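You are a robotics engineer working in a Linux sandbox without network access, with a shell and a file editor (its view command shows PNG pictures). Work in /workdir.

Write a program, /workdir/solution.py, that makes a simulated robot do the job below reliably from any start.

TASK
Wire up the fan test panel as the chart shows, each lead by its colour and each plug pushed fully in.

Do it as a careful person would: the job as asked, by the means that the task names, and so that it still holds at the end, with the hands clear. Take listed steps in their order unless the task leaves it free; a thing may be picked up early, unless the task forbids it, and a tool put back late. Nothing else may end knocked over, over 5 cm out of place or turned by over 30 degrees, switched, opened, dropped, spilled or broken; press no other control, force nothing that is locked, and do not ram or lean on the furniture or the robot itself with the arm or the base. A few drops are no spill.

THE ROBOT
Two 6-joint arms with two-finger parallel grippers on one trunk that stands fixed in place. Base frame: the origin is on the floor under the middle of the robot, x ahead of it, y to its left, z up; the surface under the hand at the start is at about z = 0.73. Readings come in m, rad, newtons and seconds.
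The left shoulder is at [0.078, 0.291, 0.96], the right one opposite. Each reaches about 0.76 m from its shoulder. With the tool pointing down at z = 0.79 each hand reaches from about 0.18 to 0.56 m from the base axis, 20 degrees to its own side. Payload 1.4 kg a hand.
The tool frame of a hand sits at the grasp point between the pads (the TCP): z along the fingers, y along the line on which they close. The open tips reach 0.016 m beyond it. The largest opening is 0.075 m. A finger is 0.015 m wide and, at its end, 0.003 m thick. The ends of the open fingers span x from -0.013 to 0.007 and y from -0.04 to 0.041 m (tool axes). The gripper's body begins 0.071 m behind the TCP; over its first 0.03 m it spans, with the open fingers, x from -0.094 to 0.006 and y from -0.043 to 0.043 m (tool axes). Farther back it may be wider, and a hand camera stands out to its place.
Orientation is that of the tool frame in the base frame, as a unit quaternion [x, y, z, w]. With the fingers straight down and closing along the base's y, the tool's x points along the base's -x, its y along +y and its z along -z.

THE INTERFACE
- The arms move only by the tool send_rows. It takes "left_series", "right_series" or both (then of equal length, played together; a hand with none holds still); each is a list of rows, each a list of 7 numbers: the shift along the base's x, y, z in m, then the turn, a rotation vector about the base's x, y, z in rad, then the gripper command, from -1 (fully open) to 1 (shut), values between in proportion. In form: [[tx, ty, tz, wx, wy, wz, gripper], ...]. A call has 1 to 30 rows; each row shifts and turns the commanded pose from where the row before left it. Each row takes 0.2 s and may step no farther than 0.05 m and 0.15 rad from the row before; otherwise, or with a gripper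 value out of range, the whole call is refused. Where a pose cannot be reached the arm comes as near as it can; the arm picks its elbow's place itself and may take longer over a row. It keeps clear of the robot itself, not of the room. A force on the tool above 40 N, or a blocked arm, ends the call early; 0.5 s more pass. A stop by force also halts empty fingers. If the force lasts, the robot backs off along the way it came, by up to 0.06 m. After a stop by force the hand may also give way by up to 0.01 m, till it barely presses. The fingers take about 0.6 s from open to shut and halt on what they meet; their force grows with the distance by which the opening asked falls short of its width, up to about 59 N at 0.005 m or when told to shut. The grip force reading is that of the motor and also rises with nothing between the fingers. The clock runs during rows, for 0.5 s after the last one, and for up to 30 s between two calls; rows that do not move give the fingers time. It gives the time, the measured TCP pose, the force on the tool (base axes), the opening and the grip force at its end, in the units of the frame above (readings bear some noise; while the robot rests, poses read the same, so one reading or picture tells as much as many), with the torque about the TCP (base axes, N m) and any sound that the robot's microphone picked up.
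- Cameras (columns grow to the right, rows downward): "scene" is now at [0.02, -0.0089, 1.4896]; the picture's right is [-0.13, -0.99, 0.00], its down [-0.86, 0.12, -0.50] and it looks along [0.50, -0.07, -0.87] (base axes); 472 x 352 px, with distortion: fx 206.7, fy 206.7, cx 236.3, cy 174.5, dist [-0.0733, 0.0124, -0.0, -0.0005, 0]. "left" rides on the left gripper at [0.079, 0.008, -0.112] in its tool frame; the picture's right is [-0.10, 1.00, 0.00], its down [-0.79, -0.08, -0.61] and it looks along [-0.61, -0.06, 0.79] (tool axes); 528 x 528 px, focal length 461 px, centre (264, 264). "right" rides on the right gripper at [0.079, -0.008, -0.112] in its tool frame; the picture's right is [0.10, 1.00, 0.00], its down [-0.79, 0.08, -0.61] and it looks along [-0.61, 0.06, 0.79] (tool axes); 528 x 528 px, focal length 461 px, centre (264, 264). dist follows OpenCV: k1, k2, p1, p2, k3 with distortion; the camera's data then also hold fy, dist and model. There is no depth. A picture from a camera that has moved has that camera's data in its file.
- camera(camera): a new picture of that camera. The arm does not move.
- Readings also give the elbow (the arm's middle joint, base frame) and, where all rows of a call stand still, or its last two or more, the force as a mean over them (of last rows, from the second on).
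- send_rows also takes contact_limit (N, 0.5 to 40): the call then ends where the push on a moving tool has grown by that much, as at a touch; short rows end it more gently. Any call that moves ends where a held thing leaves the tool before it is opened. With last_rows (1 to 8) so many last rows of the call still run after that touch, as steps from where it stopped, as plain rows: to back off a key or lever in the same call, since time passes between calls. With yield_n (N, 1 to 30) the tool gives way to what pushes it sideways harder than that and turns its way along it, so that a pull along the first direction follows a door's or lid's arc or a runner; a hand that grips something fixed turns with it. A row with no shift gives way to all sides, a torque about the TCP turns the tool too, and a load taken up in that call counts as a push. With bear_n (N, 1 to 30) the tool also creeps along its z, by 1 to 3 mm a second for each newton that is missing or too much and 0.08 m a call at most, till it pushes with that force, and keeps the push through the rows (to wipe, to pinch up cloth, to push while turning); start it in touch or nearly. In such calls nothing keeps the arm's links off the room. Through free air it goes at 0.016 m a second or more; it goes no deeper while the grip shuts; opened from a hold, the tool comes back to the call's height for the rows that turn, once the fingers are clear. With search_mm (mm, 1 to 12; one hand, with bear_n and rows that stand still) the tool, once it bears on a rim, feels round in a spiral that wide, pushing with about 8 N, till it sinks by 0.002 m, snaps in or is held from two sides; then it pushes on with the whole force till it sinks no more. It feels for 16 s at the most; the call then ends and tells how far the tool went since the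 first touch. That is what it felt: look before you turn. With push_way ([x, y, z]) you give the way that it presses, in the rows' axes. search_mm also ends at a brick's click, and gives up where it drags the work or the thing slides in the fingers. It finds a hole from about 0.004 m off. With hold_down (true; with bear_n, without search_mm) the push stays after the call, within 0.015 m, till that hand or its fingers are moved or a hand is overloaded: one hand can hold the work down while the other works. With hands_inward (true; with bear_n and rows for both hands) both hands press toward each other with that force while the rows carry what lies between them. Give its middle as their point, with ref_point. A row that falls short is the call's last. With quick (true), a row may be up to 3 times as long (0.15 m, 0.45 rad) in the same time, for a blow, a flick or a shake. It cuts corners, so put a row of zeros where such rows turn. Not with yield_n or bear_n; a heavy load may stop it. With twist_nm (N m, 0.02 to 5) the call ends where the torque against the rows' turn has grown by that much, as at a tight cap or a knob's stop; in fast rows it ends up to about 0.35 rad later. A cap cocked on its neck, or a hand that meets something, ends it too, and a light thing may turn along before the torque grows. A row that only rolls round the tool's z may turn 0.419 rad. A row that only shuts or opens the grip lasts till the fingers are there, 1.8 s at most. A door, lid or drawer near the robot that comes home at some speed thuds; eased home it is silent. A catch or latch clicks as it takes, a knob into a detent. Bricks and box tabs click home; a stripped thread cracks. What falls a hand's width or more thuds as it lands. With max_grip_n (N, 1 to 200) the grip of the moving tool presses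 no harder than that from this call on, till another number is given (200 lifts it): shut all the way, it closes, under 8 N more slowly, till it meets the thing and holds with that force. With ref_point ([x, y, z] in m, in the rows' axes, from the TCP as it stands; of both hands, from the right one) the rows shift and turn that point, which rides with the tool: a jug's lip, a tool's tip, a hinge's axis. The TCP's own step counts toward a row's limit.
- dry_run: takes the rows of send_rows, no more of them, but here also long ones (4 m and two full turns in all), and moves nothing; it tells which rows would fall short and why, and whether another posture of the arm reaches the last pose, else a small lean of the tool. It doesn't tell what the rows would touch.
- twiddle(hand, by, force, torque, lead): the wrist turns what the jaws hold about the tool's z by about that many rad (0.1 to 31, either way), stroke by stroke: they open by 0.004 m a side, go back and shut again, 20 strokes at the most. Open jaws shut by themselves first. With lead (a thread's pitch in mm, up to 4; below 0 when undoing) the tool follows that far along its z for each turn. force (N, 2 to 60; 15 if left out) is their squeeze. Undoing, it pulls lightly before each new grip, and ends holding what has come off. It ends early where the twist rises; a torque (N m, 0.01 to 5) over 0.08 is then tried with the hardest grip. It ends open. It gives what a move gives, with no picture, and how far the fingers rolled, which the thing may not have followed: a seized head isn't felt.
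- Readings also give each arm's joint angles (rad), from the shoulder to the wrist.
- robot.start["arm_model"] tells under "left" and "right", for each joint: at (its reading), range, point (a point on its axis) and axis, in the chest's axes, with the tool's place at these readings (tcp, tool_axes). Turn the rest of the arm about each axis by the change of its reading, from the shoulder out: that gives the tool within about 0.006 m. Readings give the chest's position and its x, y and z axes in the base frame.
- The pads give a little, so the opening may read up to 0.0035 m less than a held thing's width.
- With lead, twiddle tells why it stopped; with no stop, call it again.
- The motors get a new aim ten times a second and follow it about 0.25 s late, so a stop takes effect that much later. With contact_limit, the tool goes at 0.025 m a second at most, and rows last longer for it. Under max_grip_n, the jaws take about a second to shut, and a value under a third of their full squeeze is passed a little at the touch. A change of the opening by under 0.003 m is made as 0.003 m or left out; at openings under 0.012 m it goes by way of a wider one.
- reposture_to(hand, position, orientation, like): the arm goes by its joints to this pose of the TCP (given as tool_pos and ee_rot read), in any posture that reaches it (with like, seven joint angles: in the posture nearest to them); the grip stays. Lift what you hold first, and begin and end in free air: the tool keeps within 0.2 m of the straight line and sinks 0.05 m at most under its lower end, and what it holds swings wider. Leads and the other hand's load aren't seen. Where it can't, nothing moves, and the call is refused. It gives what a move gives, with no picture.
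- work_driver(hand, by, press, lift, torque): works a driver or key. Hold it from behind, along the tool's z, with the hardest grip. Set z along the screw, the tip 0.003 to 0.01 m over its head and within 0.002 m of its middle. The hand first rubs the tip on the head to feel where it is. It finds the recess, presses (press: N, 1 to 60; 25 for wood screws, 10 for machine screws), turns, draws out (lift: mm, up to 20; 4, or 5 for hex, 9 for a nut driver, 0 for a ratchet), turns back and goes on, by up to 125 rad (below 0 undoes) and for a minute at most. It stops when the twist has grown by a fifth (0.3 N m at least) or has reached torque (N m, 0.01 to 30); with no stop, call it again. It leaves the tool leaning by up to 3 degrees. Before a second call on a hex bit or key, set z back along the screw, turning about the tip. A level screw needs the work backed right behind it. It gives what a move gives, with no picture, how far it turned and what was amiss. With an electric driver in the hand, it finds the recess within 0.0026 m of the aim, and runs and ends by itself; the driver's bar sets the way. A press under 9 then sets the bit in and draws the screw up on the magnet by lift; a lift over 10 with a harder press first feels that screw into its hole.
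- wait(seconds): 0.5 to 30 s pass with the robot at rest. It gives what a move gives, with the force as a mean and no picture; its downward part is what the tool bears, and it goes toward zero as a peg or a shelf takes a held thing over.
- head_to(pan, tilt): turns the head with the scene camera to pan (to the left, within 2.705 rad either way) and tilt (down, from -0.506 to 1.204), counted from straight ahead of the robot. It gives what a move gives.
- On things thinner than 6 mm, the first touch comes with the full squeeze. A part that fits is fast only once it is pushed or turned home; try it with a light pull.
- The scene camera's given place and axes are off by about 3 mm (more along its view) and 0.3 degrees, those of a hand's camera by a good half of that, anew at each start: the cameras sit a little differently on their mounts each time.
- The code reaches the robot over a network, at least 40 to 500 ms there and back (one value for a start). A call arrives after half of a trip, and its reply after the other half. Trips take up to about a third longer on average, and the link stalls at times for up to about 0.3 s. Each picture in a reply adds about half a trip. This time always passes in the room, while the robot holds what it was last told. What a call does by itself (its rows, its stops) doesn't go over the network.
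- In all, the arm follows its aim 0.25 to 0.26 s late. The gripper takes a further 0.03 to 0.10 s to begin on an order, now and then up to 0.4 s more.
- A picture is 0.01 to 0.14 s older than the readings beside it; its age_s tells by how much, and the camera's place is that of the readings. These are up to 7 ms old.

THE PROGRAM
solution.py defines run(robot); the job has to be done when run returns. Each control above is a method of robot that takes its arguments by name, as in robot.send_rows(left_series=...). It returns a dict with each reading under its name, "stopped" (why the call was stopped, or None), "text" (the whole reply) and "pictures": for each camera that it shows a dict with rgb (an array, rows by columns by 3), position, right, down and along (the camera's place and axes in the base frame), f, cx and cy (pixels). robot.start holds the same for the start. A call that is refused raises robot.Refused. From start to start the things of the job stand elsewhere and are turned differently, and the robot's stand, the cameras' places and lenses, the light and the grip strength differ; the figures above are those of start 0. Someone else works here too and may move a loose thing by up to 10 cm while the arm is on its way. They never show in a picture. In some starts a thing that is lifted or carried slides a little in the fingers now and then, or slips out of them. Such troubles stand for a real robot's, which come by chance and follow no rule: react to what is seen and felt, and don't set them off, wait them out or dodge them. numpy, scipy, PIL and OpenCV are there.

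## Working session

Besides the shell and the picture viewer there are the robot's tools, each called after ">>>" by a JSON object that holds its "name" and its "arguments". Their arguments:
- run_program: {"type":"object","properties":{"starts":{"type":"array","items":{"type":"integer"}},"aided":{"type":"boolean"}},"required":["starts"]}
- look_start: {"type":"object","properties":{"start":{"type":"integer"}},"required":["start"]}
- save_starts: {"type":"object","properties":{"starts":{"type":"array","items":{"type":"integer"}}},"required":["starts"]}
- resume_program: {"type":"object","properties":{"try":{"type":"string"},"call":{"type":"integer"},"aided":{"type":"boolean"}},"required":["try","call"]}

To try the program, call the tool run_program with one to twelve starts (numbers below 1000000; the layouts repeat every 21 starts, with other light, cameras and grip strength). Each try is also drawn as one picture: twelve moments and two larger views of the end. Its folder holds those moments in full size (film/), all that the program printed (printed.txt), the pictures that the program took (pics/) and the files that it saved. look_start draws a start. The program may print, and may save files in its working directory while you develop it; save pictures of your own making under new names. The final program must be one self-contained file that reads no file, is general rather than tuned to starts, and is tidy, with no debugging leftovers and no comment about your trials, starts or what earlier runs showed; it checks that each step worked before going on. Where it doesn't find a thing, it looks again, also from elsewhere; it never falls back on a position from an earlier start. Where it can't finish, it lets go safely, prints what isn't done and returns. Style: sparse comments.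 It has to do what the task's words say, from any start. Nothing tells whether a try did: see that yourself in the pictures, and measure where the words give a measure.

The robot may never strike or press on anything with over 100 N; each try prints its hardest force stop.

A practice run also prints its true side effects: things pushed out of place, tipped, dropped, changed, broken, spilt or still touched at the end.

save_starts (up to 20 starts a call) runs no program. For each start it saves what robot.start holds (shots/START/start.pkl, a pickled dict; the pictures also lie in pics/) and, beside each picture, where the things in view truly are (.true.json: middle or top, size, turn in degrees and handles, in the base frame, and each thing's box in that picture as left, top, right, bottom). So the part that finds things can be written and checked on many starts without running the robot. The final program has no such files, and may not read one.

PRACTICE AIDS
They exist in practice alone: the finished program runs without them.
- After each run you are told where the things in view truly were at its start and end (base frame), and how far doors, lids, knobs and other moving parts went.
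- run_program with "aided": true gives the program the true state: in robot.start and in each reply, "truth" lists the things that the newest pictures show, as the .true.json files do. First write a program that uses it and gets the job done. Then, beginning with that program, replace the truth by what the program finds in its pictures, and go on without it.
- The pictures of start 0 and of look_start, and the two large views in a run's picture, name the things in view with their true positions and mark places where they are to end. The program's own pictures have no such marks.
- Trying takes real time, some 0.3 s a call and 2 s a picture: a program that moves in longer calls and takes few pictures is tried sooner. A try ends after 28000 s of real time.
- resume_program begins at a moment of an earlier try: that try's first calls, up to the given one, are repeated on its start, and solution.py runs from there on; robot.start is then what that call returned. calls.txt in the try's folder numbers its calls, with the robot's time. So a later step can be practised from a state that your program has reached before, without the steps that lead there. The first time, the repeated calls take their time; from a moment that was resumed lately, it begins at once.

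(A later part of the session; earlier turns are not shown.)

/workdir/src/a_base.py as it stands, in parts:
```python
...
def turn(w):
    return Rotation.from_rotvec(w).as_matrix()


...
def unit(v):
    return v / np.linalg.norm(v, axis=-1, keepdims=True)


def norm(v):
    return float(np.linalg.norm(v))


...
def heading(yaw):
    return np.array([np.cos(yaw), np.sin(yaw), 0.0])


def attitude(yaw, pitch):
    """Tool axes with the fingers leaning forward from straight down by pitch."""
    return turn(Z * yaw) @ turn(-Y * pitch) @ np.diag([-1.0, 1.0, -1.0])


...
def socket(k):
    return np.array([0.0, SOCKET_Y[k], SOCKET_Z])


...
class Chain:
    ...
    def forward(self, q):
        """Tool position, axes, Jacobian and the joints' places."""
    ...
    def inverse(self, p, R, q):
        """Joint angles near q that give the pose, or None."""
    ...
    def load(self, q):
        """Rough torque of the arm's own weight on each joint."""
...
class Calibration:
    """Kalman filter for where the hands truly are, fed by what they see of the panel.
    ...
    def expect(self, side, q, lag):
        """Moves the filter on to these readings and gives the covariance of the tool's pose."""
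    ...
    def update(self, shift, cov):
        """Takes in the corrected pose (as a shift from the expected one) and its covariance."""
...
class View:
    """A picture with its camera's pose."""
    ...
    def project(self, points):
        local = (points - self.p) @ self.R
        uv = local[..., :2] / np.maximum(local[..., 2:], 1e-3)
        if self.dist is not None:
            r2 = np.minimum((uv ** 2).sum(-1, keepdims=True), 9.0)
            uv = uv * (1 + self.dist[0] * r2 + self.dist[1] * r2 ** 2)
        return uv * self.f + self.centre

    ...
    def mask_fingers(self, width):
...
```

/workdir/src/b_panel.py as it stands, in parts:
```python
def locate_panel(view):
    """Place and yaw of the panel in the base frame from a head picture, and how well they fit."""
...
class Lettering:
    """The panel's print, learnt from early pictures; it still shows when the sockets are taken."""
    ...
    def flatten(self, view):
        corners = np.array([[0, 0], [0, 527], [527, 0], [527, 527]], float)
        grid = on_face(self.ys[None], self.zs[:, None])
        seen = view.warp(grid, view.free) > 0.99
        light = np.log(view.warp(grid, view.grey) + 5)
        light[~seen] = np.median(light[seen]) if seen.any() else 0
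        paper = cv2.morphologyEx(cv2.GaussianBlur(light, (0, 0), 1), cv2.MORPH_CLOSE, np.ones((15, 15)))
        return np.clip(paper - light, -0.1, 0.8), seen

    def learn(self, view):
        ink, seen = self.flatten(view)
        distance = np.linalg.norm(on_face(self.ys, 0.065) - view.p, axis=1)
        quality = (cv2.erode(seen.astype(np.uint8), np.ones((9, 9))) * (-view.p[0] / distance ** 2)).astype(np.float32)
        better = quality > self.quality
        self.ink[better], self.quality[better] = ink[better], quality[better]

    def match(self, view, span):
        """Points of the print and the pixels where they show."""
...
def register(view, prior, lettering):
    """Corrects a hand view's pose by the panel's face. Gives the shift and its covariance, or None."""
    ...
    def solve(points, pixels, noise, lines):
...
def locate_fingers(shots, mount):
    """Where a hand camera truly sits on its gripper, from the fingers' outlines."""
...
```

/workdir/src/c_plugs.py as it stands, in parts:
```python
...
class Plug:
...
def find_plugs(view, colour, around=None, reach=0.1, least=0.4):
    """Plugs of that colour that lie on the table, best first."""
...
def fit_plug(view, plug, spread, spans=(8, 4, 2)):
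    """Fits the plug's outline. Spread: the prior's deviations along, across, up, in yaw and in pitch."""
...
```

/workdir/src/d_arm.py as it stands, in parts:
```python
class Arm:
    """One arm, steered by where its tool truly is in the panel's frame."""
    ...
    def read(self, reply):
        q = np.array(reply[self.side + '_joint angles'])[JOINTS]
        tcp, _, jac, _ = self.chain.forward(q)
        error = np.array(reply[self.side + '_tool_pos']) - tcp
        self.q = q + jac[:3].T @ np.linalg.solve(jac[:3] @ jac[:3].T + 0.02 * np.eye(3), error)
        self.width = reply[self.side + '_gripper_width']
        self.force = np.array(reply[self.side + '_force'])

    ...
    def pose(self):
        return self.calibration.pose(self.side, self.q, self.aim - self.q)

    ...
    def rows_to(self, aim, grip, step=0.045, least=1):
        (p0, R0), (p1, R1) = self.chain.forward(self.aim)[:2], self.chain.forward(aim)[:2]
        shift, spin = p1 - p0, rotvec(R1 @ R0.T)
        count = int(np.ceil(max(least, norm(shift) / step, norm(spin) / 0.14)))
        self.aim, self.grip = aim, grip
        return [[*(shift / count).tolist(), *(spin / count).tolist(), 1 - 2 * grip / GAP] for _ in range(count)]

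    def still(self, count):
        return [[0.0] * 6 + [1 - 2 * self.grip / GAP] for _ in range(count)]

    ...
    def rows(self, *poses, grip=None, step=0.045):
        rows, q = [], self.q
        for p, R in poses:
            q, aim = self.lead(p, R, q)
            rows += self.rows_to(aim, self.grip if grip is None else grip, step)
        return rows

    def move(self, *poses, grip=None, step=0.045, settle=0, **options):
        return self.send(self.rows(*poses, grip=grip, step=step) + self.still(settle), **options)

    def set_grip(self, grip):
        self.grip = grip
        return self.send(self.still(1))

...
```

```bash
cd /workdir; cat src/d_arm.py; cat t1.py; cat solution.py; cat mont.py
```

```text
class Arm:
    """One arm, steered by where its tool truly is in the panel's frame."""

    def __init__(self, robot, side):
        self.robot, self.side = robot, side
        self.sign = 1 if side == 'left' else -1
        self.chain = Chain(robot.start['arm_model'][side], np.array(robot.start['chest position']))
        self.mount = np.array(MOUNT[side][0]), turn(MOUNT[side][1])
        self.calibration = None
        self.read(robot.start)
        self.aim = self.q
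        self.grip = GAP

    def read(self, reply):
        q = np.array(reply[self.side + '_joint angles'])[JOINTS]
        tcp, _, jac, _ = self.chain.forward(q)
        error = np.array(reply[self.side + '_tool_pos']) - tcp
        self.q = q + jac[:3].T @ np.linalg.solve(jac[:3] @ jac[:3].T + 0.02 * np.eye(3), error)
        self.width = reply[self.side + '_gripper_width']
        self.force = np.array(reply[self.side + '_force'])

    @property
    def pose(self):
        return self.calibration.pose(self.side, self.q, self.aim - self.q)

    def solve(self, p, R, seed=None, margin=0.04):
        """Joint readings for a true pose; None if it is out of reach."""
        q = self.calibration.joints(self.side, p, R, self.q if seed is None else seed, np.zeros(6))
        if q is None or (q < self.chain.range[:, 0] + margin).any() or (q > self.chain.range[:, 1] - margin).any():
            return None
        return q if q[2] > 0.3 else None

    def lead(self, p, R, before):
        """The aim that brings the tool to rest at a pose, leading each joint by its stiction."""
        q = self.calibration.joints(self.side, p, R, before, np.zeros(6))
        if q is None:
            raise OutOfReach
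        lag = STICTION * np.tanh((q - before) / 0.004)
        q = self.calibration.joints(self.side, p, R, q, lag)
        if q is None:
            raise OutOfReach
        return q, q + lag

    def rows_to(self, aim, grip, step=0.045, least=1):
        (p0, R0), (p1, R1) = self.chain.forward(self.aim)[:2], self.chain.forward(aim)[:2]
        shift, spin = p1 - p0, rotvec(R1 @ R0.T)
        count = int(np.ceil(max(least, norm(shift) / step, norm(spin) / 0.14)))
        self.aim, self.grip = aim, grip
        return [[*(shift / count).tolist(), *(spin / count).tolist(), 1 - 2 * grip / GAP] for _ in range(count)]

    def still(self, count):
        return [[0.0] * 6 + [1 - 2 * self.grip / GAP] for _ in range(count)]

    def send(self, rows, **options):
        for k in range(0, len(rows), 30):
            reply = self.robot.send_rows(**{self.side + '_series': rows[k:k + 30]}, **options)
            self.read(reply)
            if reply['stopped']:
                self.aim = self.q
                break
        return reply

    def rows(self, *poses, grip=None, step=0.045):
        rows, q = [], self.q
        for p, R in poses:
            q, aim = self.lead(p, R, q)
            rows += self.rows_to(aim, self.grip if grip is None else grip, step)
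        return rows

    def move(self, *poses, grip=None, step=0.045, settle=0, **options):
        return self.send(self.rows(*poses, grip=grip, step=step) + self.still(settle), **options)

    def set_grip(self, grip):
        self.grip = grip
        return self.send(self.still(1))

    def look(self, lettering):
        picture = self.robot.camera(camera=self.side)['pictures'][self.side]
        read = View(picture)
        R = Rotation.from_matrix(read.R @ turn(MOUNT[self.side][1]).T).as_matrix()
        q = self.chain.inverse(read.p - R @ MOUNT[self.side][0], R, self.q)
        self.q = self.q if q is None else q
        prior = self.calibration.expect(self.side, self.q, self.aim - self.q)
        p, R = self.pose
        view = View(picture, p + R @ self.mount[0], R @ self.mount[1])
        view.tool, view.picture = (p, R), picture
        view.mask_fingers(self.width)
        result = register(view, prior, lettering)
        if result:
            self.calibration.update(*result)
        view.shift = result and result[0]
        return view


class OutOfReach(Exception):
    pass


import pickle,sys,time
exec(''.join(open(f'src/{n}.py').read() for n in ('a_base','b_panel','c_plugs','d_arm')))
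np.set_printoptions(suppress=True,linewidth=200,precision=2)
class Fake: pass
def draw(v,pl,im,col):
    pts,n=plug_outline(v,pl.shoulder,pl.way)
    for u in v.project(plug_points(pts,pl.shoulder,pl.way)): cv2.circle(im,tuple(np.round((527.5-u)*2-.5).astype(int).tolist()),1,col,-1)
out=[]
for s in (0,2,10):
    log=pickle.load(open(f'runs/004_start{s}/log.pkl','rb'))
    rb=Fake(); rb.start=log[0][1]
    arms={h:Arm(rb,h) for h in ('left','right')}; let=Lettering()
    for h,a in arms.items():
        P=[l[2]['pictures'][h] for l in log if l[0]=='cam' and l[1]==h]
        t=time.time(); m=locate_fingers([(P[0],.075),(P[1],0.0)],a.mount); m2=locate_fingers([(rb.start['pictures'][h],.075),(P[2],0.0)],a.mount); print(h,(m[0]-a.mount[0])*1000,(m2[0]-a.mount[0])*1000,time.time()-t); a.mount=m
    n=0
    for l in log:
        if l[0]=='go':
            for h,(p,R) in l[1].items(): arms[h].read(l[2]); arms[h].aim=arms[h].chain.inverse(p,R,arms[h].q)
        if l[0]=='cam':
            h=l[1]
            if h=='scene':
                sc,O,yaw=locate_panel(View(l[2]['pictures'][h])); print(sc,O,yaw)
                cal=Calibration({h:a.chain for h,a in arms.items()},O,yaw)
                for a in arms.values(): a.calibration=cal
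                continue
            rb.camera=lambda camera:l[2]; t=time.time()
            v=arms[h].look(let); n+=1
            print(h[0],v.registered,None if v.shift is None else np.r_[v.shift[:3]*1000,np.degrees(v.shift[3:])],'%.2f'%(time.time()-t))
            if v.registered and len(v.empty)>=4 and n<13: let.learn(v)
            if n in (6,7):
                im=cv2.resize(v.rgb[::-1,::-1,::-1].astype(np.uint8),None,fx=2,fy=2,interpolation=cv2.INTER_CUBIC)
                e=cv2.Canny(cv2.resize(v.fingers[::-1,::-1]*255,None,fx=2,fy=2),50,100)>0; im[e]=(0,255,0); t=time.time()
                for c in COLOURS:
                    for pl in find_plugs(v,c,around=v.tool[0]+v.tool[1][:,2]*.1,reach=.2):
                        f=fit_plug(v,pl,[.01,.005,.001,.2,.02])
                        if f: print('   ',c,'%.2f %.2f'%(pl.score,f.score),(cal.to_base(f.middle,np.eye(3))[0])*1000,np.degrees(f.yaw).round(1)); draw(v,f,im,(255,0,255))
                print(time.time()-t); out.append(im[256:])
    print(cal.x[:4])
cv2.imwrite('v/a.png',cv2.resize(np.vstack([np.hstack(out[i:i+2]) for i in (0,2,4)]),None,fx=.75,fy=.75,interpolation=cv2.INTER_AREA))
cv2.imwrite('v/b.png',255-np.clip(let.ink[::-1,::-1]*300,0,255))
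import numpy as np, pickle, time
from scipy.spatial.transform import Rotation as Rot

def tool_rot(yaw, pitch, roll=0):
    down = np.array([[-1,0,0],[0,1,0],[0,0,-1.]])
    return Rot.from_euler('ZXY', [yaw,roll,-pitch],degrees=True).as_matrix() @ down

def run(robot):
    log=[('start',robot.start)]
    last=robot.start
    H=('left','right')
    cmd={h:[np.array(last[h+'_tool_pos']), Rot.from_quat(last[h+'_ee_rot']).as_matrix()] for h in H}
    def go(T,g=1,still=0):
        D={h:(np.array(p)-cmd[h][0],Rot.from_matrix(R@cmd[h][1].T).as_rotvec()) for h,(p,R) in T.items()}
        n=max(int(max(1,np.ceil(np.linalg.norm(d)/.045),np.ceil(np.linalg.norm(w)/0.14))) for d,w in D.values())
        t=time.time()
        r=robot.send_rows(**{h+'_series':[list(d/n)+list(w/n)+[g]]*n+[[0]*6+[g]]*still for h,(d,w) in D.items()})
        for h,(p,R) in T.items(): cmd[h]=[np.array(p),R]
        if r['stopped']: print(r['stopped'])
        log.append(('go',{h:(np.array(p),R) for h,(p,R) in T.items()},r,time.time()-t))
        return r
    def cam(c):
        r=robot.camera(camera=c); log.append(('cam',c,r))
        return r
    def both(p,yaw,pitch,roll=0,g=1):
        return go({'left':(p,tool_rot(yaw,pitch,roll)),'right':([p[0],-p[1],p[2]],tool_rot(-yaw,pitch,-roll))},g)
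    both([0.25,0.46,1.02],0,0,g=-1)
    log.append(('head',robot.head_to(pan=0.0,tilt=0.9))); cam('scene')
    for k,(p,y,a,ro) in enumerate([([0.38,0.26,0.90],0,30,0),([0.38,0.16,0.95],0,10,0),([0.44,0.33,0.86],-40,15,0),([0.40,0.17,0.84],35,20,0),([0.30,0.25,0.88],0,25,10),([0.46,0.2,0.82],0,25,0)]):
        both(p,y,a,ro,g=-1 if k<1 else 1); cam('left'); cam('right')
    rng=np.random.default_rng(0)
    p0=np.array([0.46,0.2,0.82])
    for k in range(16):
        d=rng.normal(size=3)*[.002,.004,.008,.004][k%4]
        both(p0+d,rng.normal()*.7,25+rng.normal()*.7,rng.normal()*.7)
        if k%4==3: cam('left'); cam('right')
    for k in range(3):
        r=robot.wait(seconds=1); log.append(('wait',r))
    for h,s in (('left',1),('right',-1)):
        o='right' if s>0 else 'left'
        go({o:([0.25,-s*0.46,1.0],tool_rot(0,0))})
        for p,y,a in [([0.42,0.05,0.88],-20,20),([0.47,-0.08,0.83],0,25),([0.36,-0.05,0.9],-10,20)]:
            go({h:([p[0],s*p[1],p[2]],tool_rot(s*y,a))}); cam(h)
    pickle.dump(log,open('log.pkl','wb'))
import sys,cv2,numpy as np
def mont(files,out,cols=3,scale=1.0):
    ims=[]
    for f in files:
        im=cv2.imread(f)
        if 'left' in f.split('/')[-1] or 'right' in f.split('/')[-1]: im=im[::-1,::-1].copy()
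        c=np.zeros((max(528,im.shape[0]),max(528,im.shape[1]),3),np.uint8); c[:im.shape[0],:im.shape[1]]=im
        cv2.putText(c,f.split('/')[-1][:-4],(5,18),0,0.55,(0,255,255),1)
        ims.append(c)
    while len(ims)%cols: ims.append(np.zeros_like(ims[0]))
    m=np.vstack([np.hstack(ims[i:i+cols]) for i in range(0,len(ims),cols)])
    if scale!=1: m=cv2.resize(m,None,fx=scale,fy=scale,interpolation=cv2.INTER_AREA)
    cv2.imwrite(out,m)
if __name__=='__main__':
    mont(sys.argv[4:],sys.argv[1],int(sys.argv[2]),float(sys.argv[3]))
```

View /workdir/v/a.png

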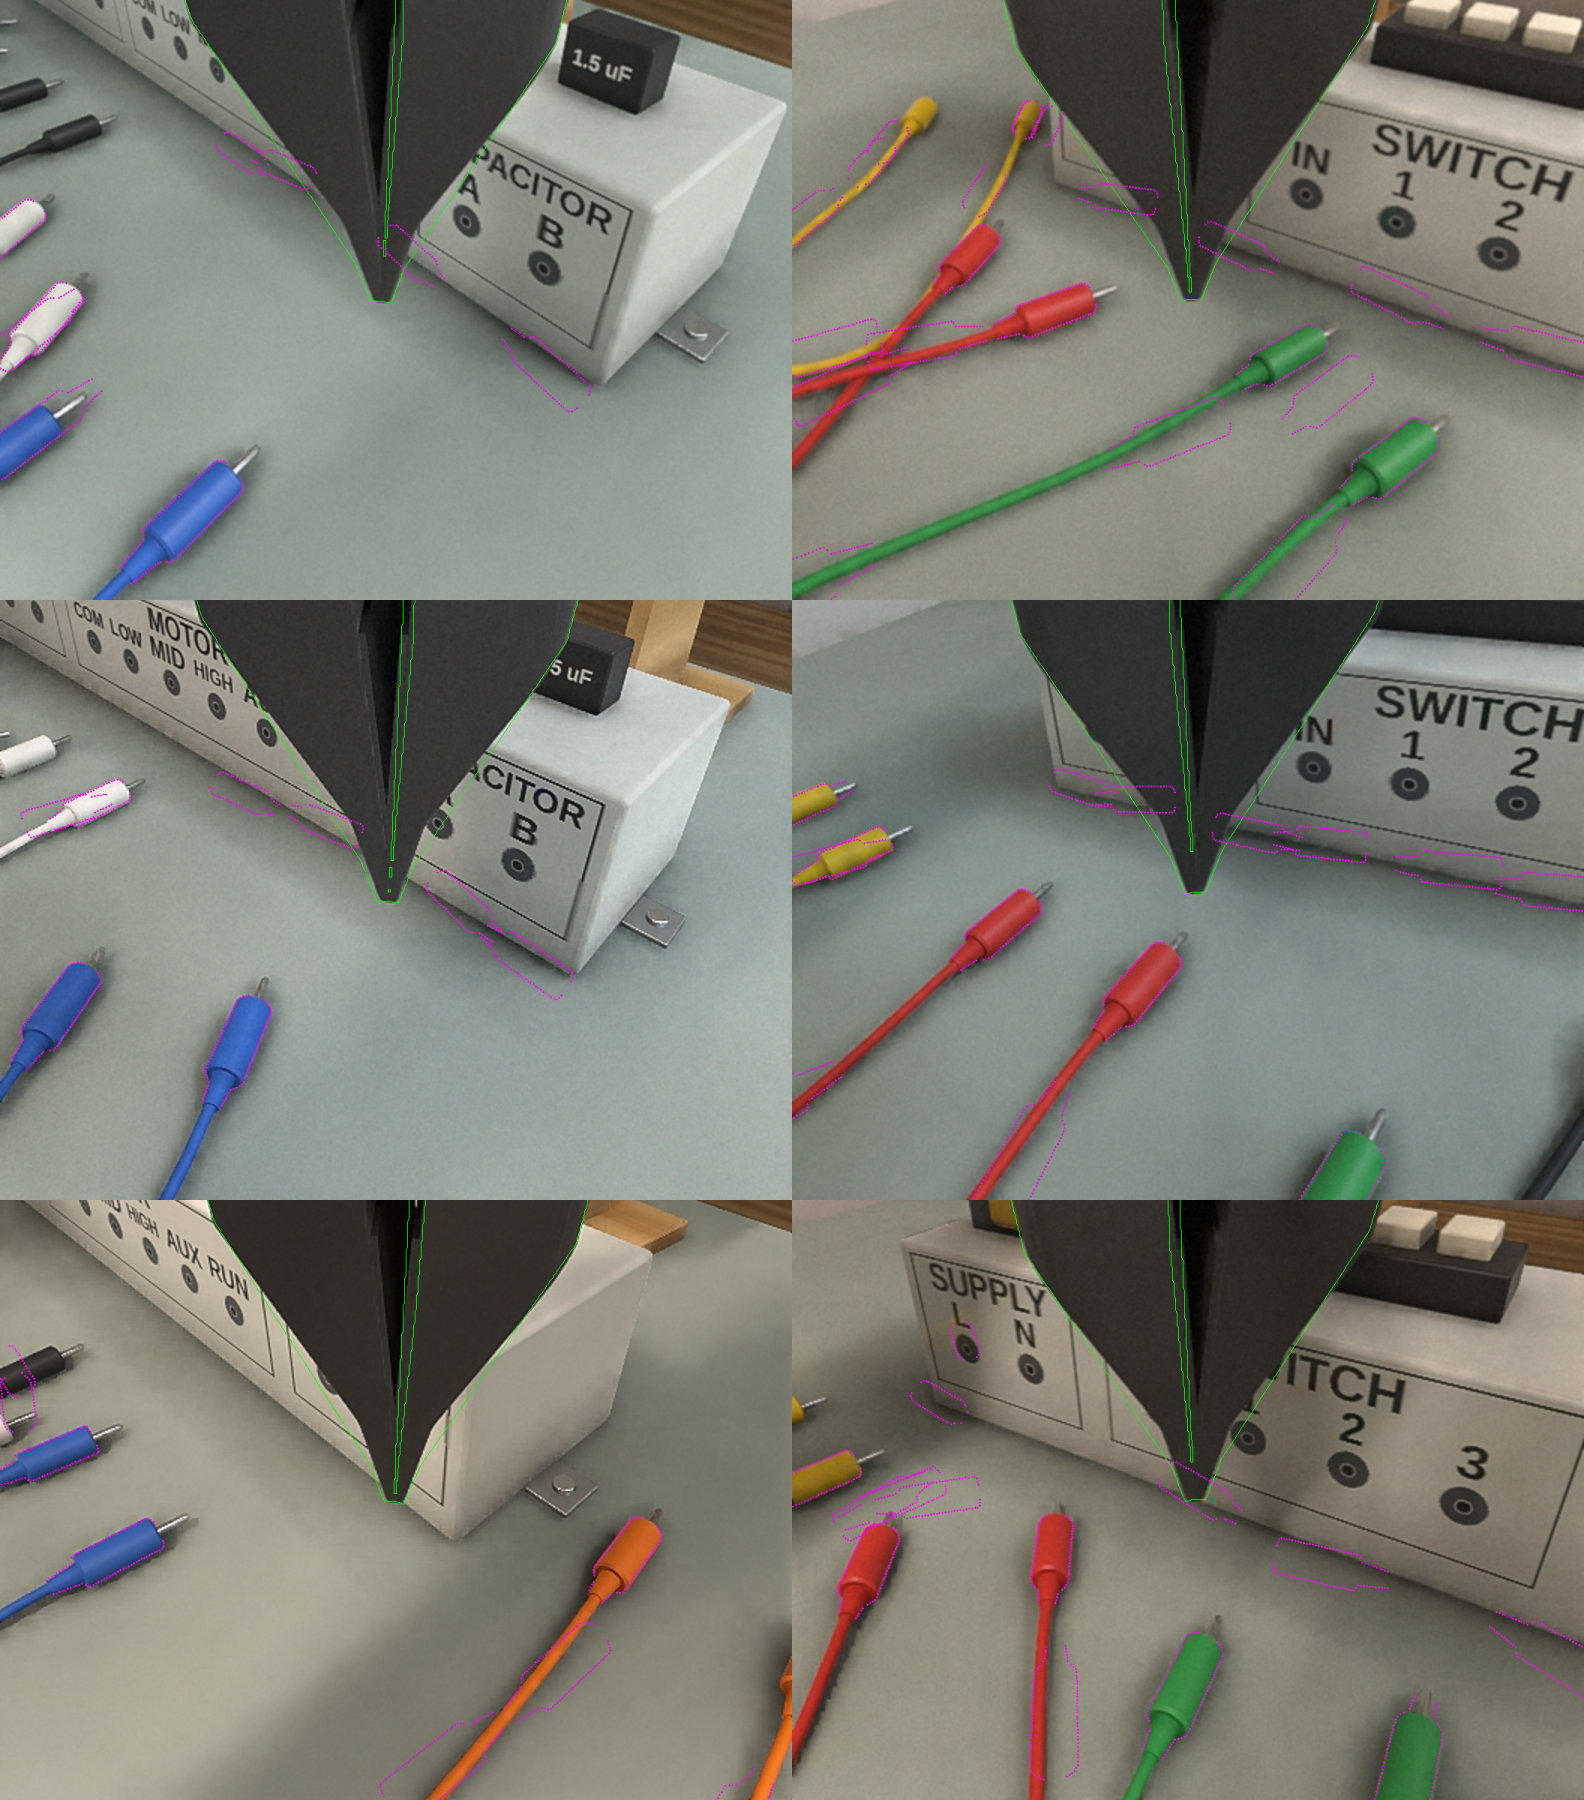

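```bash
cd /workdir; ls runs/004_start2 runs/004_start2/pics | head -60; ls shots/2 shots/2/pics; cat shots/2/pics/000_scene.true.json | head -50; python3 -c "
import pickle
log=pickle.load(open('runs/004_start2/log.pkl','rb'))
print(log[0][1]['arm_model']['left'])
print(log[1][2]['text'])
"
```

```text
runs/004_start2:
calls.txt
film
film.png
log.pkl
pics
printed.txt
solution.py

runs/004_start2/pics:
000_left.json
000_left.png
000_right.json
000_right.png
000_scene.json
000_scene.png
003_scene.json
003_scene.png
005_left.json
005_left.png
006_right.json
006_right.png
009_left.json
009_left.png
010_right.json
010_right.png
012_left.json
012_left.png
013_right.json
013_right.png
016_left.json
016_left.png
017_right.json
017_right.png
019_left.json
019_left.png
020_right.json
020_right.png
023_left.json
023_left.png
024_right.json
024_right.png
030_left.json
030_left.png
031_right.json
031_right.png
037_left.json
037_left.png
038_right.json
038_right.png
044_left.json
044_left.png
045_right.json
045_right.png
051_left.json
051_left.png
052_right.json
052_right.png
060_left.json
060_left.png
shots/2:
pics
start.pkl

shots/2/pics:
000_left.json
000_left.png
000_left.true.json
000_right.json
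000_right.png
000_right.true.json
000_scene.json
000_scene.png
000_scene.true.json
{"time_s": 0.0, "things": [{"name": "yellow test lead", "centre": [0.346, 0.46, 0.733], "corners": [[0.279, 0.508, 0.732], [0.263, 0.459, 0.732], [0.435, 0.395, 0.736], [0.456, 0.46, 0.736]], "top_z": 0.737, "box": [85, 205, 126, 257]}, {"name": "yellow test plug", "centre": [0.48, 0.452, 0.736], "size": [0.013, 0.013, 0.055], "yaw": -108.0, "tilt": 90, "foot_top_z": [0.73, 0.743], "box": [110, 194, 117, 206]}, {"name": "yellow test plug", "centre": [0.46, 0.387, 0.736], "size": [0.013, 0.013, 0.055], "yaw": -108.0, "tilt": 90, "foot_top_z": [0.73, 0.743], "box": [125, 197, 132, 209]}, {"name": "red test lead", "centre": [0.316, 0.264, 0.733], "corners": [[0.24, 0.296, 0.732], [0.236, 0.244, 0.732], [0.418, 0.222, 0.736], [0.423, 0.29, 0.736]], "top_z": 0.737, "box": [141, 209, 169, 261]}, {"name": "red test plug", "centre": [0.449, 0.288, 0.736], "size": [0.013, 0.013, 0.055], "yaw": -94.0, "tilt": 90, "foot_top_z": [0.73, 0.743], "box": [150, 198, 155, 210]}, {"name": "red test plug", "centre": [0.444, 0.22, 0.736], "size": [0.013, 0.013, 0.055], "yaw": -94.0, "tilt": 90, "foot_top_z": [0.73, 0.743], "box": [167, 197, 171, 210]}, {"name": "green test lead", "centre": [0.266, 0.125, 0.734], "corners": [[0.193, 0.162, 0.732], [0.185, 0.11, 0.732], [0.365, 0.075, 0.736], [0.376, 0.141, 0.736]], "top_z": 0.737, "box": [179, 218, 207, 269]}, {"name": "green test plug", "centre": [0.401, 0.137, 0.736], "size": [0.013, 0.013, 0.055], "yaw": -100.0, "tilt": 90, "foot_top_z": [0.73, 0.743], "box": [187, 205, 192, 218]}, {"name": "green test plug", "centre": [0.39, 0.07, 0.736], "size": [0.013, 0.013, 0.055], "yaw": -102.0, "tilt": 90, "foot_top_z": [0.73, 0.743], "box": [205, 206, 209, 219]}, {"name":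 "black test lead", "centre": [0.347, 0.082, 0.733], "corners": [[0.283, 0.134, 0.732], [0.265, 0.085, 0.732], [0.434, 0.014, 0.736], [0.458, 0.078, 0.736]], "top_z": 0.737, "box": [188, 198, 221, 247]}, {"name": "black test plug", "centre": [0.482, 0.069, 0.736], "size": [0.013, 0.013, 0.055], "yaw": -110.0, "tilt": 90, "foot_top_z": [0.73, 0.743], "box": [204, 186, 209, 198]}, {"name": "black test plug", "centre": [0.458, 0.006, 0.736], "size": [0.013, 0.013, 0.055], "yaw": -110.0, "tilt": 90, "foot_top_z": [0.73, 0.743], "box": [220, 191, 225, 202]}, {"name": "white test lead", "centre": [0.35, -0.074, 0.733], "corners": [[0.453, -0.034, 0.736], [0.271, -0.052, 0.732], [0.273, -0.104, 0.732], [0.457, -0.102, 0.736]], "top_z": 0.737, "box": [232, 194, 258, 243]}, {"name": "white test plug", "centre": [0.479, -0.033, 0.736], "size": [0.013, 0.013, 0.055], "yaw": -87.0, "tilt": 90, "foot_top_z": [0.73, 0.743], "box": [230, 186, 234, 196]}, {"name": "white test plug", "centre": [0.482, -0.101, 0.736], "size": [0.013, 0.013, 0.055], "yaw": -87.0, "tilt": 90, "foot_top_z": [0.73, 0.743], "box": [245, 184, 250, 194]}, {"name": "blue test lead", "centre": [0.3, -0.278, 0.733], "corners": [[0.383, -0.217, 0.736], [0.216, -0.268, 0.732], [0.228, -0.318, 0.732], [0.416, -0.277, 0.736]], "top_z": 0.737, "box": [280, 208, 317, 251]}]}{'at': [-0.5791, 0.08849, 0.0, 1.55875, 1.48667, 1.58005, -0.57683], 'range': [[-2.58309, 3.01942], [-1.53589, 2.05949], [0.0, 0.0], [0.03491, 3.05433], [-1.53589, 1.53589], [0.03491, 3.10669], [-2.05949, 2.05949]], 'point': [[0.06, 0.3, -0.0409], [0.0768, 0.3109, 0.0], [0.0768, 0.3109, 0.0], [0.0963, 0.3237, 0.263], [0.3046, 0.4599, 0.3041], [0.3381, 0.4818, 0.2304], [0.3051, 0.4606, 0.1948]], 'axis': [[0.0, 0.0, -1.0], [-0.5472, 0.837, 0.0], [0.0, 0.0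, 0.0], [-0.5472, 0.837, 0.0], [-0.5472, 0.837, 0.0], [0.837, 0.5472, 0.0077], [-0.0013, -0.012, 0.9999]], 'slides': [False, False, False, False, False, False, False], 'tcp': [0.2613, 0.4621, 0.0637], 'tool_axes': [[-1.0, -0.0023, -0.0013], [-0.0023, 0.9999, 0.012], [0.0013, 0.012, -0.9999]]}
time: 2.3
left_tool_pos: [0.2504, 0.4599, 1.0197]
left_ee_rot: [-0.001, 1.0, 0.001, -0.005]
left_force: [1.1, 0.0, 1.5]
left_ft_torque: [0.03, 0.01, 0.06]
left_gripper_width: 0.0749
left_finger_force: 0.0
left_joint angles: [-0.595, 0.059, 0.0, 1.609, 1.48, 1.578, -0.595]
left_elbow: [0.0899, 0.32, 1.2241]
right_tool_pos: [0.2448, -0.4582, 1.0172]
right_ee_rot: [0.002, 1.0, -0.001, -0.006]
right_force: [-1.7, 2.2, -2.0]
right_ft_torque: [-0.02, 0.07, -0.06]
right_gripper_width: 0.0749
right_finger_force: 0.0
right_joint angles: [-0.6, 0.04, 0.0, 1.641, 1.471, 1.58, -0.595]
right_elbow: [0.085, -0.3171, 1.224]
left joints allow a turn about the tool's z of: [1.396, -2.793]
right joints allow a turn about the tool's z of: [2.793, -1.396]
chest position: [0.0, 0.0, 0.96]
chest axes: [[1.0, 0.0, 0.0], [0.0, 1.0, 0.0], [0.0, 0.0, 1.0]]
head pan, tilt: [-0.101, 0.956]
```

```bash
cd /workdir; cat > g13.py <<'E'
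import pickle
exec(''.join(open(f'src/{n}.py').read() for n in ('a_base','b_panel','c_plugs','d_arm')))
np.set_printoptions(suppress=True,linewidth=200,precision=2)
class Fake: pass
for s in (0,2,10):
    log=pickle.load(open(f'runs/004_start{s}/log.pkl','rb'))
    rb=Fake(); rb.start=log[0][1]
    for h in ('left','right'):
        a=Arm(rb,h); L=[];T=[];G=[]
        for l in log:
            if l[0]=='go' and h in l[1]:
                p,R=l[1][h]; a.read(l[2]); aim=a.chain.inverse(p,R,a.q)
                J=a.chain.forward(a.q)[2]; tau=J.T@np.r_[l[2][h+'_force'],l[2][h+'_ft_torque']]
                L.append(aim-a.q);T.append(tau);G.append(a.chain.load(a.q))
        L=np.array(L)[7:23];T=np.array(T)[7:23]
        out=[]
        for j in range(6):
            A=np.c_[L[:,j],np.ones(len(L))]; c=np.linalg.lstsq(A,T[:,j],rcond=None)[0]
            out.append('K%.1f b%.2f r%.3f/%.3f'%(-c[0],c[1],(A@c-T[:,j]).std(),T[:,j].std()))
        print(s,h,' | '.join(out))
E
python3 g13.py
```

```text
0 left K46.9 b-0.12 r0.171/0.321 | K-13.8 b0.23 r0.520/0.541 | K131.4 b-0.32 r0.874/1.505 | K-6.8 b0.19 r1.014/1.016 | K-7.1 b0.03 r0.108/0.116 | K6.0 b-0.01 r0.052/0.070
0 right K42.5 b-0.08 r0.246/0.348 | K-8.3 b0.34 r0.547/0.557 | K161.6 b1.45 r0.630/1.643 | K-36.6 b0.67 r1.058/1.090 | K-10.7 b0.01 r0.093/0.114 | K5.6 b-0.04 r0.060/0.069
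2 left K49.8 b0.04 r0.189/0.287 | K5.9 b0.38 r0.563/0.569 | K109.2 b0.51 r1.003/1.450 | K-46.7 b0.38 r0.908/0.984 | K-3.3 b-0.05 r0.112/0.114 | K4.9 b0.00 r0.055/0.064
2 right K42.4 b0.02 r0.307/0.385 | K-1.6 b0.39 r0.621/0.621 | K105.1 b-0.11 r1.142/1.476 | K-23.5 b0.42 r0.930/0.955 | K-14.8 b-0.01 r0.114/0.142 | K8.2 b0.01 r0.044/0.078
10 left K43.4 b-0.09 r0.198/0.309 | K-11.0 b0.32 r0.552/0.569 | K125.8 b0.31 r0.981/1.643 | K-24.0 b0.46 r1.057/1.077 | K-5.9 b0.02 r0.100/0.109 | K5.9 b-0.01 r0.074/0.083
10 right K40.3 b0.17 r0.302/0.396 | K-9.6 b0.30 r0.454/0.470 | K123.3 b-0.21 r0.744/1.395 | K-22.7 b0.26 r0.914/0.934 | K-3.3 b-0.04 r0.139/0.141 | K5.8 b0.02 r0.059/0.068
```

```bash
cd /workdir; cat > g13.py <<'E'
import pickle
exec(''.join(open(f'src/{n}.py').read() for n in ('a_base','b_panel','c_plugs','d_arm')))
np.set_printoptions(suppress=True,linewidth=200,precision=2)
class Fake: pass
D=[]
for s in (0,2,10):
    log=pickle.load(open(f'runs/004_start{s}/log.pkl','rb'))
    rb=Fake(); rb.start=log[0][1]
    for h in ('left','right'):
        a=Arm(rb,h); L=[];T=[];G=[]
        for l in log:
            if l[0]=='go' and h in l[1]:
                p,R=l[1][h]; a.read(l[2]); aim=a.chain.inverse(p,R,a.q)
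                J=a.chain.forward(a.q)[2]
                L.append(aim-a.q);T.append(np.r_[l[2][h+'_force'],l[2][h+'_ft_torque']]);G.append(J)
        L=np.array(L)[7:23];T=np.array(T)[7:23];G=np.array(G)[7:23]
        D.append((L-L.mean(0),T-T.mean(0),G))
        if s==0 and h=='left': print(np.c_[L*1000,T])
L,T,G=[np.concatenate(x) for x in zip(*D)]
for lam in (1e-6,1e-4,1e-3,3e-3,1e-2,3e-2,.1):
  for wt in (1,.3,.1,.03):
    S=np.diag([1,1,1,wt,wt,wt])
    M=np.array([S@np.linalg.solve(S@J@J.T@S+lam*np.eye(6),S@J) for J in G])
    A=(-M*L[:,None,:])[:,:3].reshape(-1,6); b=T[:,:3].ravel()
    K=np.linalg.lstsq(A,b,rcond=None)[0]; r=(-M*L[:,None,:])@K-T
    print(lam,wt,K,r.std(0))
print(T.std(0))
E
python3 g13.py
```

```text
[[ -2.49   7.88 -11.4    6.3   -2.94  -1.48  -3.8    1.1   -0.3    0.     0.     0.01]
 [ -5.79   9.82 -13.42  -0.01  -7.71  -6.41  -6.6    0.4    0.9    0.01  -0.05   0.05]
 [  7.27 -19.13  12.3  -14.43   2.93  14.26   6.3   -0.1   -0.7    0.     0.12  -0.07]
 [ -7.97  11.87  -7.59   8.53   5.79   7.51  -4.9    0.7    1.    -0.08  -0.1   -0.06]
 [ -2.65   7.27  -6.31   0.01  -3.65  -7.94  -3.4    1.     0.8   -0.02   0.     0.02]
 [  4.44  -9.     2.79  -4.34  10.2    7.69   6.    -0.9   -1.8    0.02   0.05  -0.05]
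 [  6.03  -9.73 -20.32  15.42   4.86   9.84   2.9    1.    -4.2   -0.08  -0.05  -0.09]
 [ -2.5    9.54  -8.19  -8.62   5.5   -4.3   -4.3    0.5   -0.5   -0.03   0.06   0.08]
 [ -5.39  10.22 -13.23   6.65  -9.45  -7.1   -4.6    1.     0.4    0.03   0.     0.07]
 [ -2.63  -8.61   5.74  12.48  -4.56   7.63   4.3   -1.4   -1.5    0.04  -0.06  -0.07]
 [  6.25 -12.89 -11.96   7.25   5.54  10.67  -1.1    1.1   -2.5   -0.03  -0.1   -0.07]
 [ -6.42  14.   -10.81  -2.78  -5.42  -7.85  -6.3    0.6    0.6    0.05   0.09   0.09]
 [  6.61   7.51  -9.9    7.48   4.29   6.35  -3.2    2.9    1.2   -0.02  -0.01  -0.1 ]
 [ -8.82  -4.79  11.54  -8.2   -8.55  -3.5    2.9   -1.1    0.7    0.06   0.07   0.05]
 [  8.3  -11.49   4.78   8.92   5.83  10.16   6.2   -0.5   -1.    -0.01   0.03  -0.09]
 [ -3.32  14.32  -7.84  -8.29  -3.51  -4.14  -0.5    0.3    0.8   -0.04   0.12   0.06]]
1e-06 1 [44.17 56.68 42.91  4.59  2.89  9.86] [2.32 0.85 0.69 0.2  0.85 0.06]
1e-06 0.3 [44.17 56.68 42.91  4.59  2.89  9.86] [2.32 0.85 0.69 0.2  0.85 0.06]
1e-06 0.1 [44.17 56.68 42.93  4.59  2.89  9.85] [2.32 0.85 0.69 0.2  0.85 0.06]
1e-06 0.03 [44.18 56.69 43.14  4.59  2.94  9.85] [2.32 0.85 0.69 0.2  0.85 0.06]
0.0001 1 [44.24 56.8  43.14  4.58  2.9   9.86] [2.32 0.85 0.69 0.2  0.85 0.06]
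0.0001 0.3 [44.24 56.81 43.35  4.58  2.95  9.85] [2.32 0.85 0.69 0.2  0.85 0.06]
0.0001 0.1 [44.29 56.87 45.15  4.54  3.35  9.81] [2.32 0.85 0.69 0.2  0.83 0.06]
0.0001 0.03 [44.32 55.87 62.58  5.5   9.6  10.03] [2.34 0.84 0.73 0.18 0.7  0.05]
0.001 1 [44.84 57.95 45.27  4.51  3.03  9.91] [2.32 0.85 0.69 0.2  0.84 0.06]
0.001 0.3 [44.88 57.98 47.31  4.47  3.49  9.86] [2.32 0.85 0.69 0.2  0.82 0.06]
0.001 0.1 [44.88 57.05 62.79  5.25  8.82 10.06] [2.34 0.84 0.73 0.18 0.7  0.05]
0.001 0.03 [ 52.    45.07 128.15  21.42  26.89  21.43] [2.49 0.87 0.91 0.09 0.28 0.04]
0.003 1 [46.16 60.42 50.02  4.36  3.3  10.02] [2.32 0.85 0.69 0.2  0.83 0.06]
0.003 0.3 [46.21 60.24 55.86  4.38  4.78 10.  ] [2.33 0.84 0.7  0.19 0.78 0.05]
0.003 0.1 [45.08 55.32 90.89 10.53 43.06 11.63] [2.4  0.85 0.8  0.23 0.54 0.06]
0.003 0.03 [ 55.97  41.81 157.38  25.37   4.41  26.39] [2.54 0.88 0.99 0.04 0.12 0.04]
0.01 1 [50.81 68.47 66.68  3.99  4.24 10.53] [2.33 0.85 0.7  0.19 0.78 0.06]
0.01 0.3 [50.31 66.48 83.37  5.22 10.66 11.16] [2.35 0.84 0.74 0.17 0.66 0.05]
0.01 0.1 [ 55.55  54.22 143.11  21.73  36.41  23.11] [2.49 0.86 0.86 0.11 0.3  0.04]
0.01 0.03 [ 64.8   44.77 185.29  27.71  -1.18   3.23] [2.57 0.89 0.97 0.04 0.06 0.06]
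0.03 1 [ 63.82  89.41 113.99   3.74   6.96  12.43] [2.35 0.85 0.73 0.17 0.69 0.06]
0.03 0.3 [ 58.72  81.79 148.13  10.16  65.19  15.96] [2.43 0.85 0.78 0.28 0.48 0.07]
0.03 0.1 [ 63.5   66.   209.86  30.16  -0.08  32.85] [2.56 0.87 0.82 0.05 0.12 0.04]
0.03 0.03 [ 76.37  59.7  229.3   31.04  -9.53 -60.79] [2.59 0.9  0.83 0.04 0.06 0.07]
0.1 1 [105.93 158.25 273.4    3.89  19.31  20.84] [2.4  0.85 0.76 0.14 0.54 0.14]
0.1 0.3 [ 90.03 136.93 308.43  19.73  14.    45.3 ] [2.55 0.87 0.78 0.07 0.21 0.07]
0.1 0.1 [ 92.79 118.04 334.91  43.34 -14.6    0.89] [2.67 0.9  0.76 0.04 0.06 0.08]
0.1 0.03 [ 107.13  112.53  336.18   41.07  -27.34 -211.93] [2.68 0.93 0.75 0.04 0.07 0.08]
[4.48 1.21 1.4  0.04 0.07 0.06]
```

```bash
cd /workdir; cat > harness.py <<'E'


import pickle as _pickle, traceback as _tb
_notes, _run = [], run
def note(*a):
    _notes.append(' '.join(np.array2string(np.asarray(x), precision=2, suppress_small=True, max_line_width=200) if isinstance(x, np.ndarray) else '%.3f' % x if isinstance(x, float) else str(x) for x in a))
def show(*a, **k): pass
class _Recorder:
    def __init__(s, robot): s.robot, s.start, s.Refused, s.log = robot, robot.start, robot.Refused, []
    def __getattr__(s, name):
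        def call(**k):
            try: r = getattr(s.robot, name)(**k)
            except s.Refused as e:
                s.log.append((name, k, str(e))); note('#%d %s REFUSED %s' % (len(s.log), name, e)); raise
            s.log.append((name, k, {**r, 'pictures': {c: {a: b for a, b in p.items() if a != 'rgb'} for c, p in r.get('pictures', {}).items()}}))
            note('   #%d %s t=%s %s' % (len(s.log), name, r.get('time'), r.get('stopped') or ''))
            return r
        return call
def run(robot):
    rec = _Recorder(robot)
    try: _run(rec)
    except Exception: print(_tb.format_exc()); note(_tb.format_exc())
    _pickle.dump((robot.start, rec.log), open('log.pkl', 'wb'))
    open('notes.txt', 'w').write('\n'.join(_notes) + '\n')
E
cat > build.py <<'E'
import sys,glob,re
def source(extra=()):
    return '\n\n'.join(open(f).read().strip('\n')+'\n' for f in sorted(glob.glob('/workdir/src/*.py'))+list(extra))
if __name__=='__main__':
    if sys.argv[1:]==['final']:
        s=''.join(l for l in source().splitlines(True) if not re.match(r'\s*(note|show)\(',l) and not l.rstrip().endswith('# dev'))
    else:
        s=source(sys.argv[1:])+open('/workdir/harness.py').read()
    compile(s,'solution.py','exec'); open('/workdir/solution.py','w').write(s); print(len(s.splitlines()),'lines')
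E
cat > replay.py <<'E'
import pickle,glob,sys,os,build,numpy as np,cv2
np.set_printoptions(suppress=True,linewidth=200,precision=2)
class End(BaseException): pass
class Fake:
    class Refused(Exception): pass
    def __init__(s,d,upto=10**9):
        s.start,s.log=pickle.load(open(d+'/log.pkl','rb')); s.n=0; s.upto=upto
        files={c:[f for f in sorted(glob.glob(f'{d}/pics/*_{c}.png'),key=lambda f:int(os.path.basename(f).split('_')[0])) if not os.path.basename(f).startswith('000_')] for c in ('left','right','scene')}
        for name,k,r in s.log:
            if isinstance(r,dict):
                for c,p in r['pictures'].items(): p['file']=files[c].pop(0)
    def __getattr__(s,name):
        def call(**k):
            if s.n>=min(len(s.log),s.upto) or s.log[s.n][0]!=name: print('replay ends at',s.n,name); raise End
            r=s.log[s.n][2]; s.n+=1
            if isinstance(r,str): raise s.Refused(r)
            return {**r,'pictures':{c:{**p,'rgb':cv2.imread(p['file'])[...,::-1].copy()} for c,p in r['pictures'].items()}}
        return call
def fmt(*a): return ' '.join(np.array2string(np.asarray(x),precision=2,suppress_small=True,max_line_width=200) if isinstance(x,np.ndarray) else '%.3f'%x if isinstance(x,float) else str(x) for x in a)
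def load(src,robot,quiet=False):
    G={'shown':[]}
    exec(compile(src,'sol','exec'),G)
    G['note']=(lambda *a:None) if quiet else lambda *a:print('#%d'%robot.n,fmt(*a))
    def show(view,*plugs,tag=''):
        G['shown'].append((robot.n,view,[p for p in plugs if p is not None],tag,(view.p,view.R)))
    G['show']=show
    return G
def render(G,item,crop=None,scale=2):
    n,v,plugs,tag,(v.p,v.R)=item
    hand=v.dist is None; H,W=v.grey.shape
    im=v.rgb[...,::-1].astype(np.uint8); im=cv2.resize(im[::-1,::-1] if hand else im,None,fx=scale,fy=scale,interpolation=cv2.INTER_CUBIC)
    px=lambda u:tuple(np.round((((np.array([W,H])-.5-u) if hand else u+.5)*scale-.5)).clip(-9999,9999).astype(int).tolist())
    for pl in plugs:
        pts,_=G['plug_outline'](v,pl.shoulder,pl.way)
        for u in v.project(G['plug_points'](pts,pl.shoulder,pl.way)): cv2.circle(im,px(u),0 if scale<3 else 1,(255,0,255),-1)
        cv2.circle(im,px(v.project(pl.shoulder+pl.way*.014)),2,(255,255,0),-1)
    for k in range(14): cv2.drawMarker(im,px(v.project(G['socket'](k))),(0,255,0),0,5)
    if crop: im=im[crop[1]*scale:crop[3]*scale,crop[0]*scale:crop[2]*scale].copy()
    cv2.putText(im,f'#{n} {tag}'+('' if v.registered or not hand else ' UNREG'),(5,18),0,.6,(0,255,255),2)
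    return im
def sheet(ims,cols,out='/workdir/v/a.png'):
    h,w=max(i.shape[0] for i in ims),max(i.shape[1] for i in ims)
    ims=[np.pad(i,((0,h-i.shape[0]),(0,w-i.shape[1]),(0,0))) for i in ims]
    while len(ims)%cols: ims.append(np.zeros_like(ims[0]))
    cv2.imwrite(out,np.vstack([np.hstack(ims[i:i+cols]) for i in range(0,len(ims),cols)]))
def replay(d,upto=10**9,own=False,extra=(),quiet=False):
    rb=Fake(d,upto)
    src=open(d+'/solution.py').read().split('import pickle as _pickle')[0] if own else build.source(extra)
    G=load(src,rb,quiet)
    try: G['run'](rb)
    except End: pass
    return G,rb
E
python3 - <<'E'
import re
s=open('/workdir/src/d_arm.py').read()
a=s.index('    def look(self, lettering):'); b=s.index('class OutOfReach')
s=s[:a]+'''    def shoot(self):
        picture = self.robot.camera(camera=self.side)['pictures'][self.side]
        read = View(picture)
        R = Rotation.from_matrix(read.R @ turn(MOUNT[self.side][1]).T).as_matrix()
        q = self.chain.inverse(read.p - R @ MOUNT[self.side][0], R, self.q)
        self.q = self.q if q is None else q
        return picture, self.width, self.q, self.aim - self.q

    def look(self, lettering, shot=None):
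        """A view from the hand; the panel in it corrects the calibration."""
        picture, width, q, lag = shot or self.shoot()
        prior = self.calibration.expect(self.side, q, lag)
        p, R = self.calibration.pose(self.side, q, lag)
        view = View(picture, p + R @ self.mount[0], R @ self.mount[1])
        view.tool = p, R
        view.mask_fingers(width)
        result = register(view, prior, lettering)
        if result:
            self.calibration.update(*result)
        note(self.side, 'look', result and np.r_[result[0][:3] * 1000, np.degrees(result[0][3:])], 'at', view.tool[0] * 1000)
        return view


'''+s[b:]
open('/workdir/src/d_arm.py','w').write(s)
s=open('/workdir/src/b_panel.py').read()
s=s.replace("        corners = np.array([[0, 0], [0, 527], [527, 0], [527, 527]], float)\n","")
open('/workdir/src/b_panel.py','w').write(s)
E
cat > x1.py <<'E'
PITCH = np.radians(34)
HOLD = np.array([-0.029, 0, 0.0105])


class Wiring:
    def __init__(self, robot):
        self.robot = robot
        self.arms = {side: Arm(robot, side) for side in ('left', 'right')}
        self.lettering = Lettering()

    def together(self, rows, settle=0):
        count = max(map(len, rows.values())) + settle
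        reply = self.robot.send_rows(**{side + '_series': own + self.arms[side].still(count - len(own))
                                        for side, own in rows.items()})
        for arm in self.arms.values():
            arm.read(reply)

    def survey(self):
        self.together({side: arm.rows_to(arm.chain.inverse(np.array([0.25, 0.47 * arm.sign, 1.02]), attitude(0, 0), arm.q), GAP)
                       for side, arm in self.arms.items()})
        self.robot.head_to(pan=0.0, tilt=0.9)
        self.scene = View(self.robot.camera(camera='scene')['pictures']['scene'])
        score, origin, yaw = locate_panel(self.scene)
        note('panel', score, origin * 1000, yaw)
        self.calibration = Calibration({side: arm.chain for side, arm in self.arms.items()}, origin, yaw)
        shots = {side: [] for side in self.arms}
        for arm in self.arms.values():
            arm.calibration = self.calibration
        for x, y, z, pitch, grip in ((-0.15, 0.25, 0.15, 30, GAP), (-0.15, 0.14, 0.17, 15, 0), (-0.11, 0.2, 0.09, 30, 0)):
            self.together({side: arm.rows((np.array([x, y * arm.sign, z]), attitude(0, np.radians(pitch))), grip=grip)
                           for side, arm in self.arms.items()}, settle=2)
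            for side, arm in self.arms.items():
                shots[side].append(arm.shoot())
                if len(shots[side]) == 2:
                    arm.mount = locate_fingers([shot[:2] for shot in shots[side]], arm.mount)
                if len(shots[side]) >= 2:
                    for shot in shots[side] if len(shots[side]) == 2 else shots[side][-1:]:
                        view = arm.look(self.lettering, shot)
                        show(view)
                        self.views.append(view)
                        if view.registered and len(view.empty) >= 3:
                            self.lettering.learn(view)
    views = []

    def find(self, view, colour, around=None, reach=0.05):
        found = [fit_plug(view, p, [.01, .005, .001, .2, .02]) for p in find_plugs(view, colour, around, reach)[:4]]
        found = [p for p in found if p and p.score > 0.6]
        return sorted(found, key=lambda p: -p.score if around is None else norm(p.middle - around))

    def grasp_pose(self, plug, up=0.0, back=0.0):
        p = plug.shoulder + heading(plug.yaw) * (HOLD[0] - back)
        return np.r_[p[:2], RADIUS + HOLD[2] + up], attitude(plug.yaw, PITCH)

    def held(self, arm, view, own):
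        p, R = view.tool
        guess = Plug(own.colour, p + R @ own.shoulder, R @ own.way)
        fit = fit_plug(view, guess, [.003, .0005, .002, .01, .05], (6, 3, 2))
        show(view, fit)
        if fit is None:
            note('no fit')
            return own
        own = Plug(own.colour, (fit.shoulder - p) @ R, fit.way @ R)
        note('held', fit.score, own.shoulder * 1000, own.way, 'doubt', fit.doubt * 1000, 'tip', (fit.shoulder + fit.way * PIN) * 1000, fit.way)
        return own

    def trial(self, arm, colour, k):
        plugs = [p for v in self.views for p in self.find(v, colour)]
        plug = min([p for p in plugs if p.score > .8], key=lambda p: norm(p.middle - socket(k)))
        note('plug', plug.shoulder * 1000, np.degrees(plug.yaw))
        for up, back in ((0.05, 0.02), (0.02, 0.0)):
            arm.move(self.grasp_pose(plug, up, back), grip=0.03, settle=2)
            view = arm.look(self.lettering)
            plug = self.find(view, colour, plug.middle)[0]
            show(view, plug)
            note('plug', plug.score, plug.shoulder * 1000, np.degrees(plug.yaw))
        arm.move(self.grasp_pose(plug))
        note('down', (arm.pose[0] - self.grasp_pose(plug)[0]) * 1000, arm.force)
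        show(arm.look(self.lettering), plug)
        arm.set_grip(0)
        p, R = arm.pose
        own = Plug(colour, (plug.shoulder - p) @ R * [1, 0, 1], unit(plug.way @ R * [1, 0, 1]))
        note('width', arm.width * 1000, 'own', own.shoulder * 1000, own.way)
        own = self.held(arm, arm.look(self.lettering), own)
        arm.move((p + Z * 0.04, R), settle=1)
        own = self.held(arm, arm.look(self.lettering), own)

        def aligned(gap):
            R = attitude(0, PITCH)
            R = turn(np.cross(R @ own.way, X)) @ R
            return socket(k) - X * (gap + PIN) - R @ own.shoulder, R

        for gap in (0.02, 0.01, 0.005, 0.002):
            arm.move(aligned(gap), settle=1)
            own = self.held(arm, arm.look(self.lettering), own)
        for n in range(1, 25):
            arm.move(aligned(0.002 - 0.003 * n))
            p, R = arm.pose
            note('push', n, 'shoulder', (p + R @ own.shoulder - socket(k)) * 1000, R @ own.way, 'F', arm.force, 'lag', (arm.aim - arm.q) * 1000)
            if n % 3 == 0:
                own = self.held(arm, arm.look(self.lettering), own)
            if norm(arm.force) > 30:
                break
        own = self.held(arm, arm.look(self.lettering), own)
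        arm.move(arm.pose)
        arm.set_grip(0.022)
        show(arm.look(self.lettering))
        p, R = arm.pose
        arm.move((p + [-0.02, 0, 0.04], R), settle=1)
        show(arm.look(self.lettering))
        arm.move((p + [-0.06, 0.06 * arm.sign, 0.06], attitude(-0.5 * arm.sign, 0.35)), settle=2)
        show(arm.look(self.lettering))


def run(robot):
    job = Wiring(robot)
    job.survey()
    job.trial(job.arms['left'], 'red', 2)
E
python3 build.py x1.py
```

```text
916 lines
```

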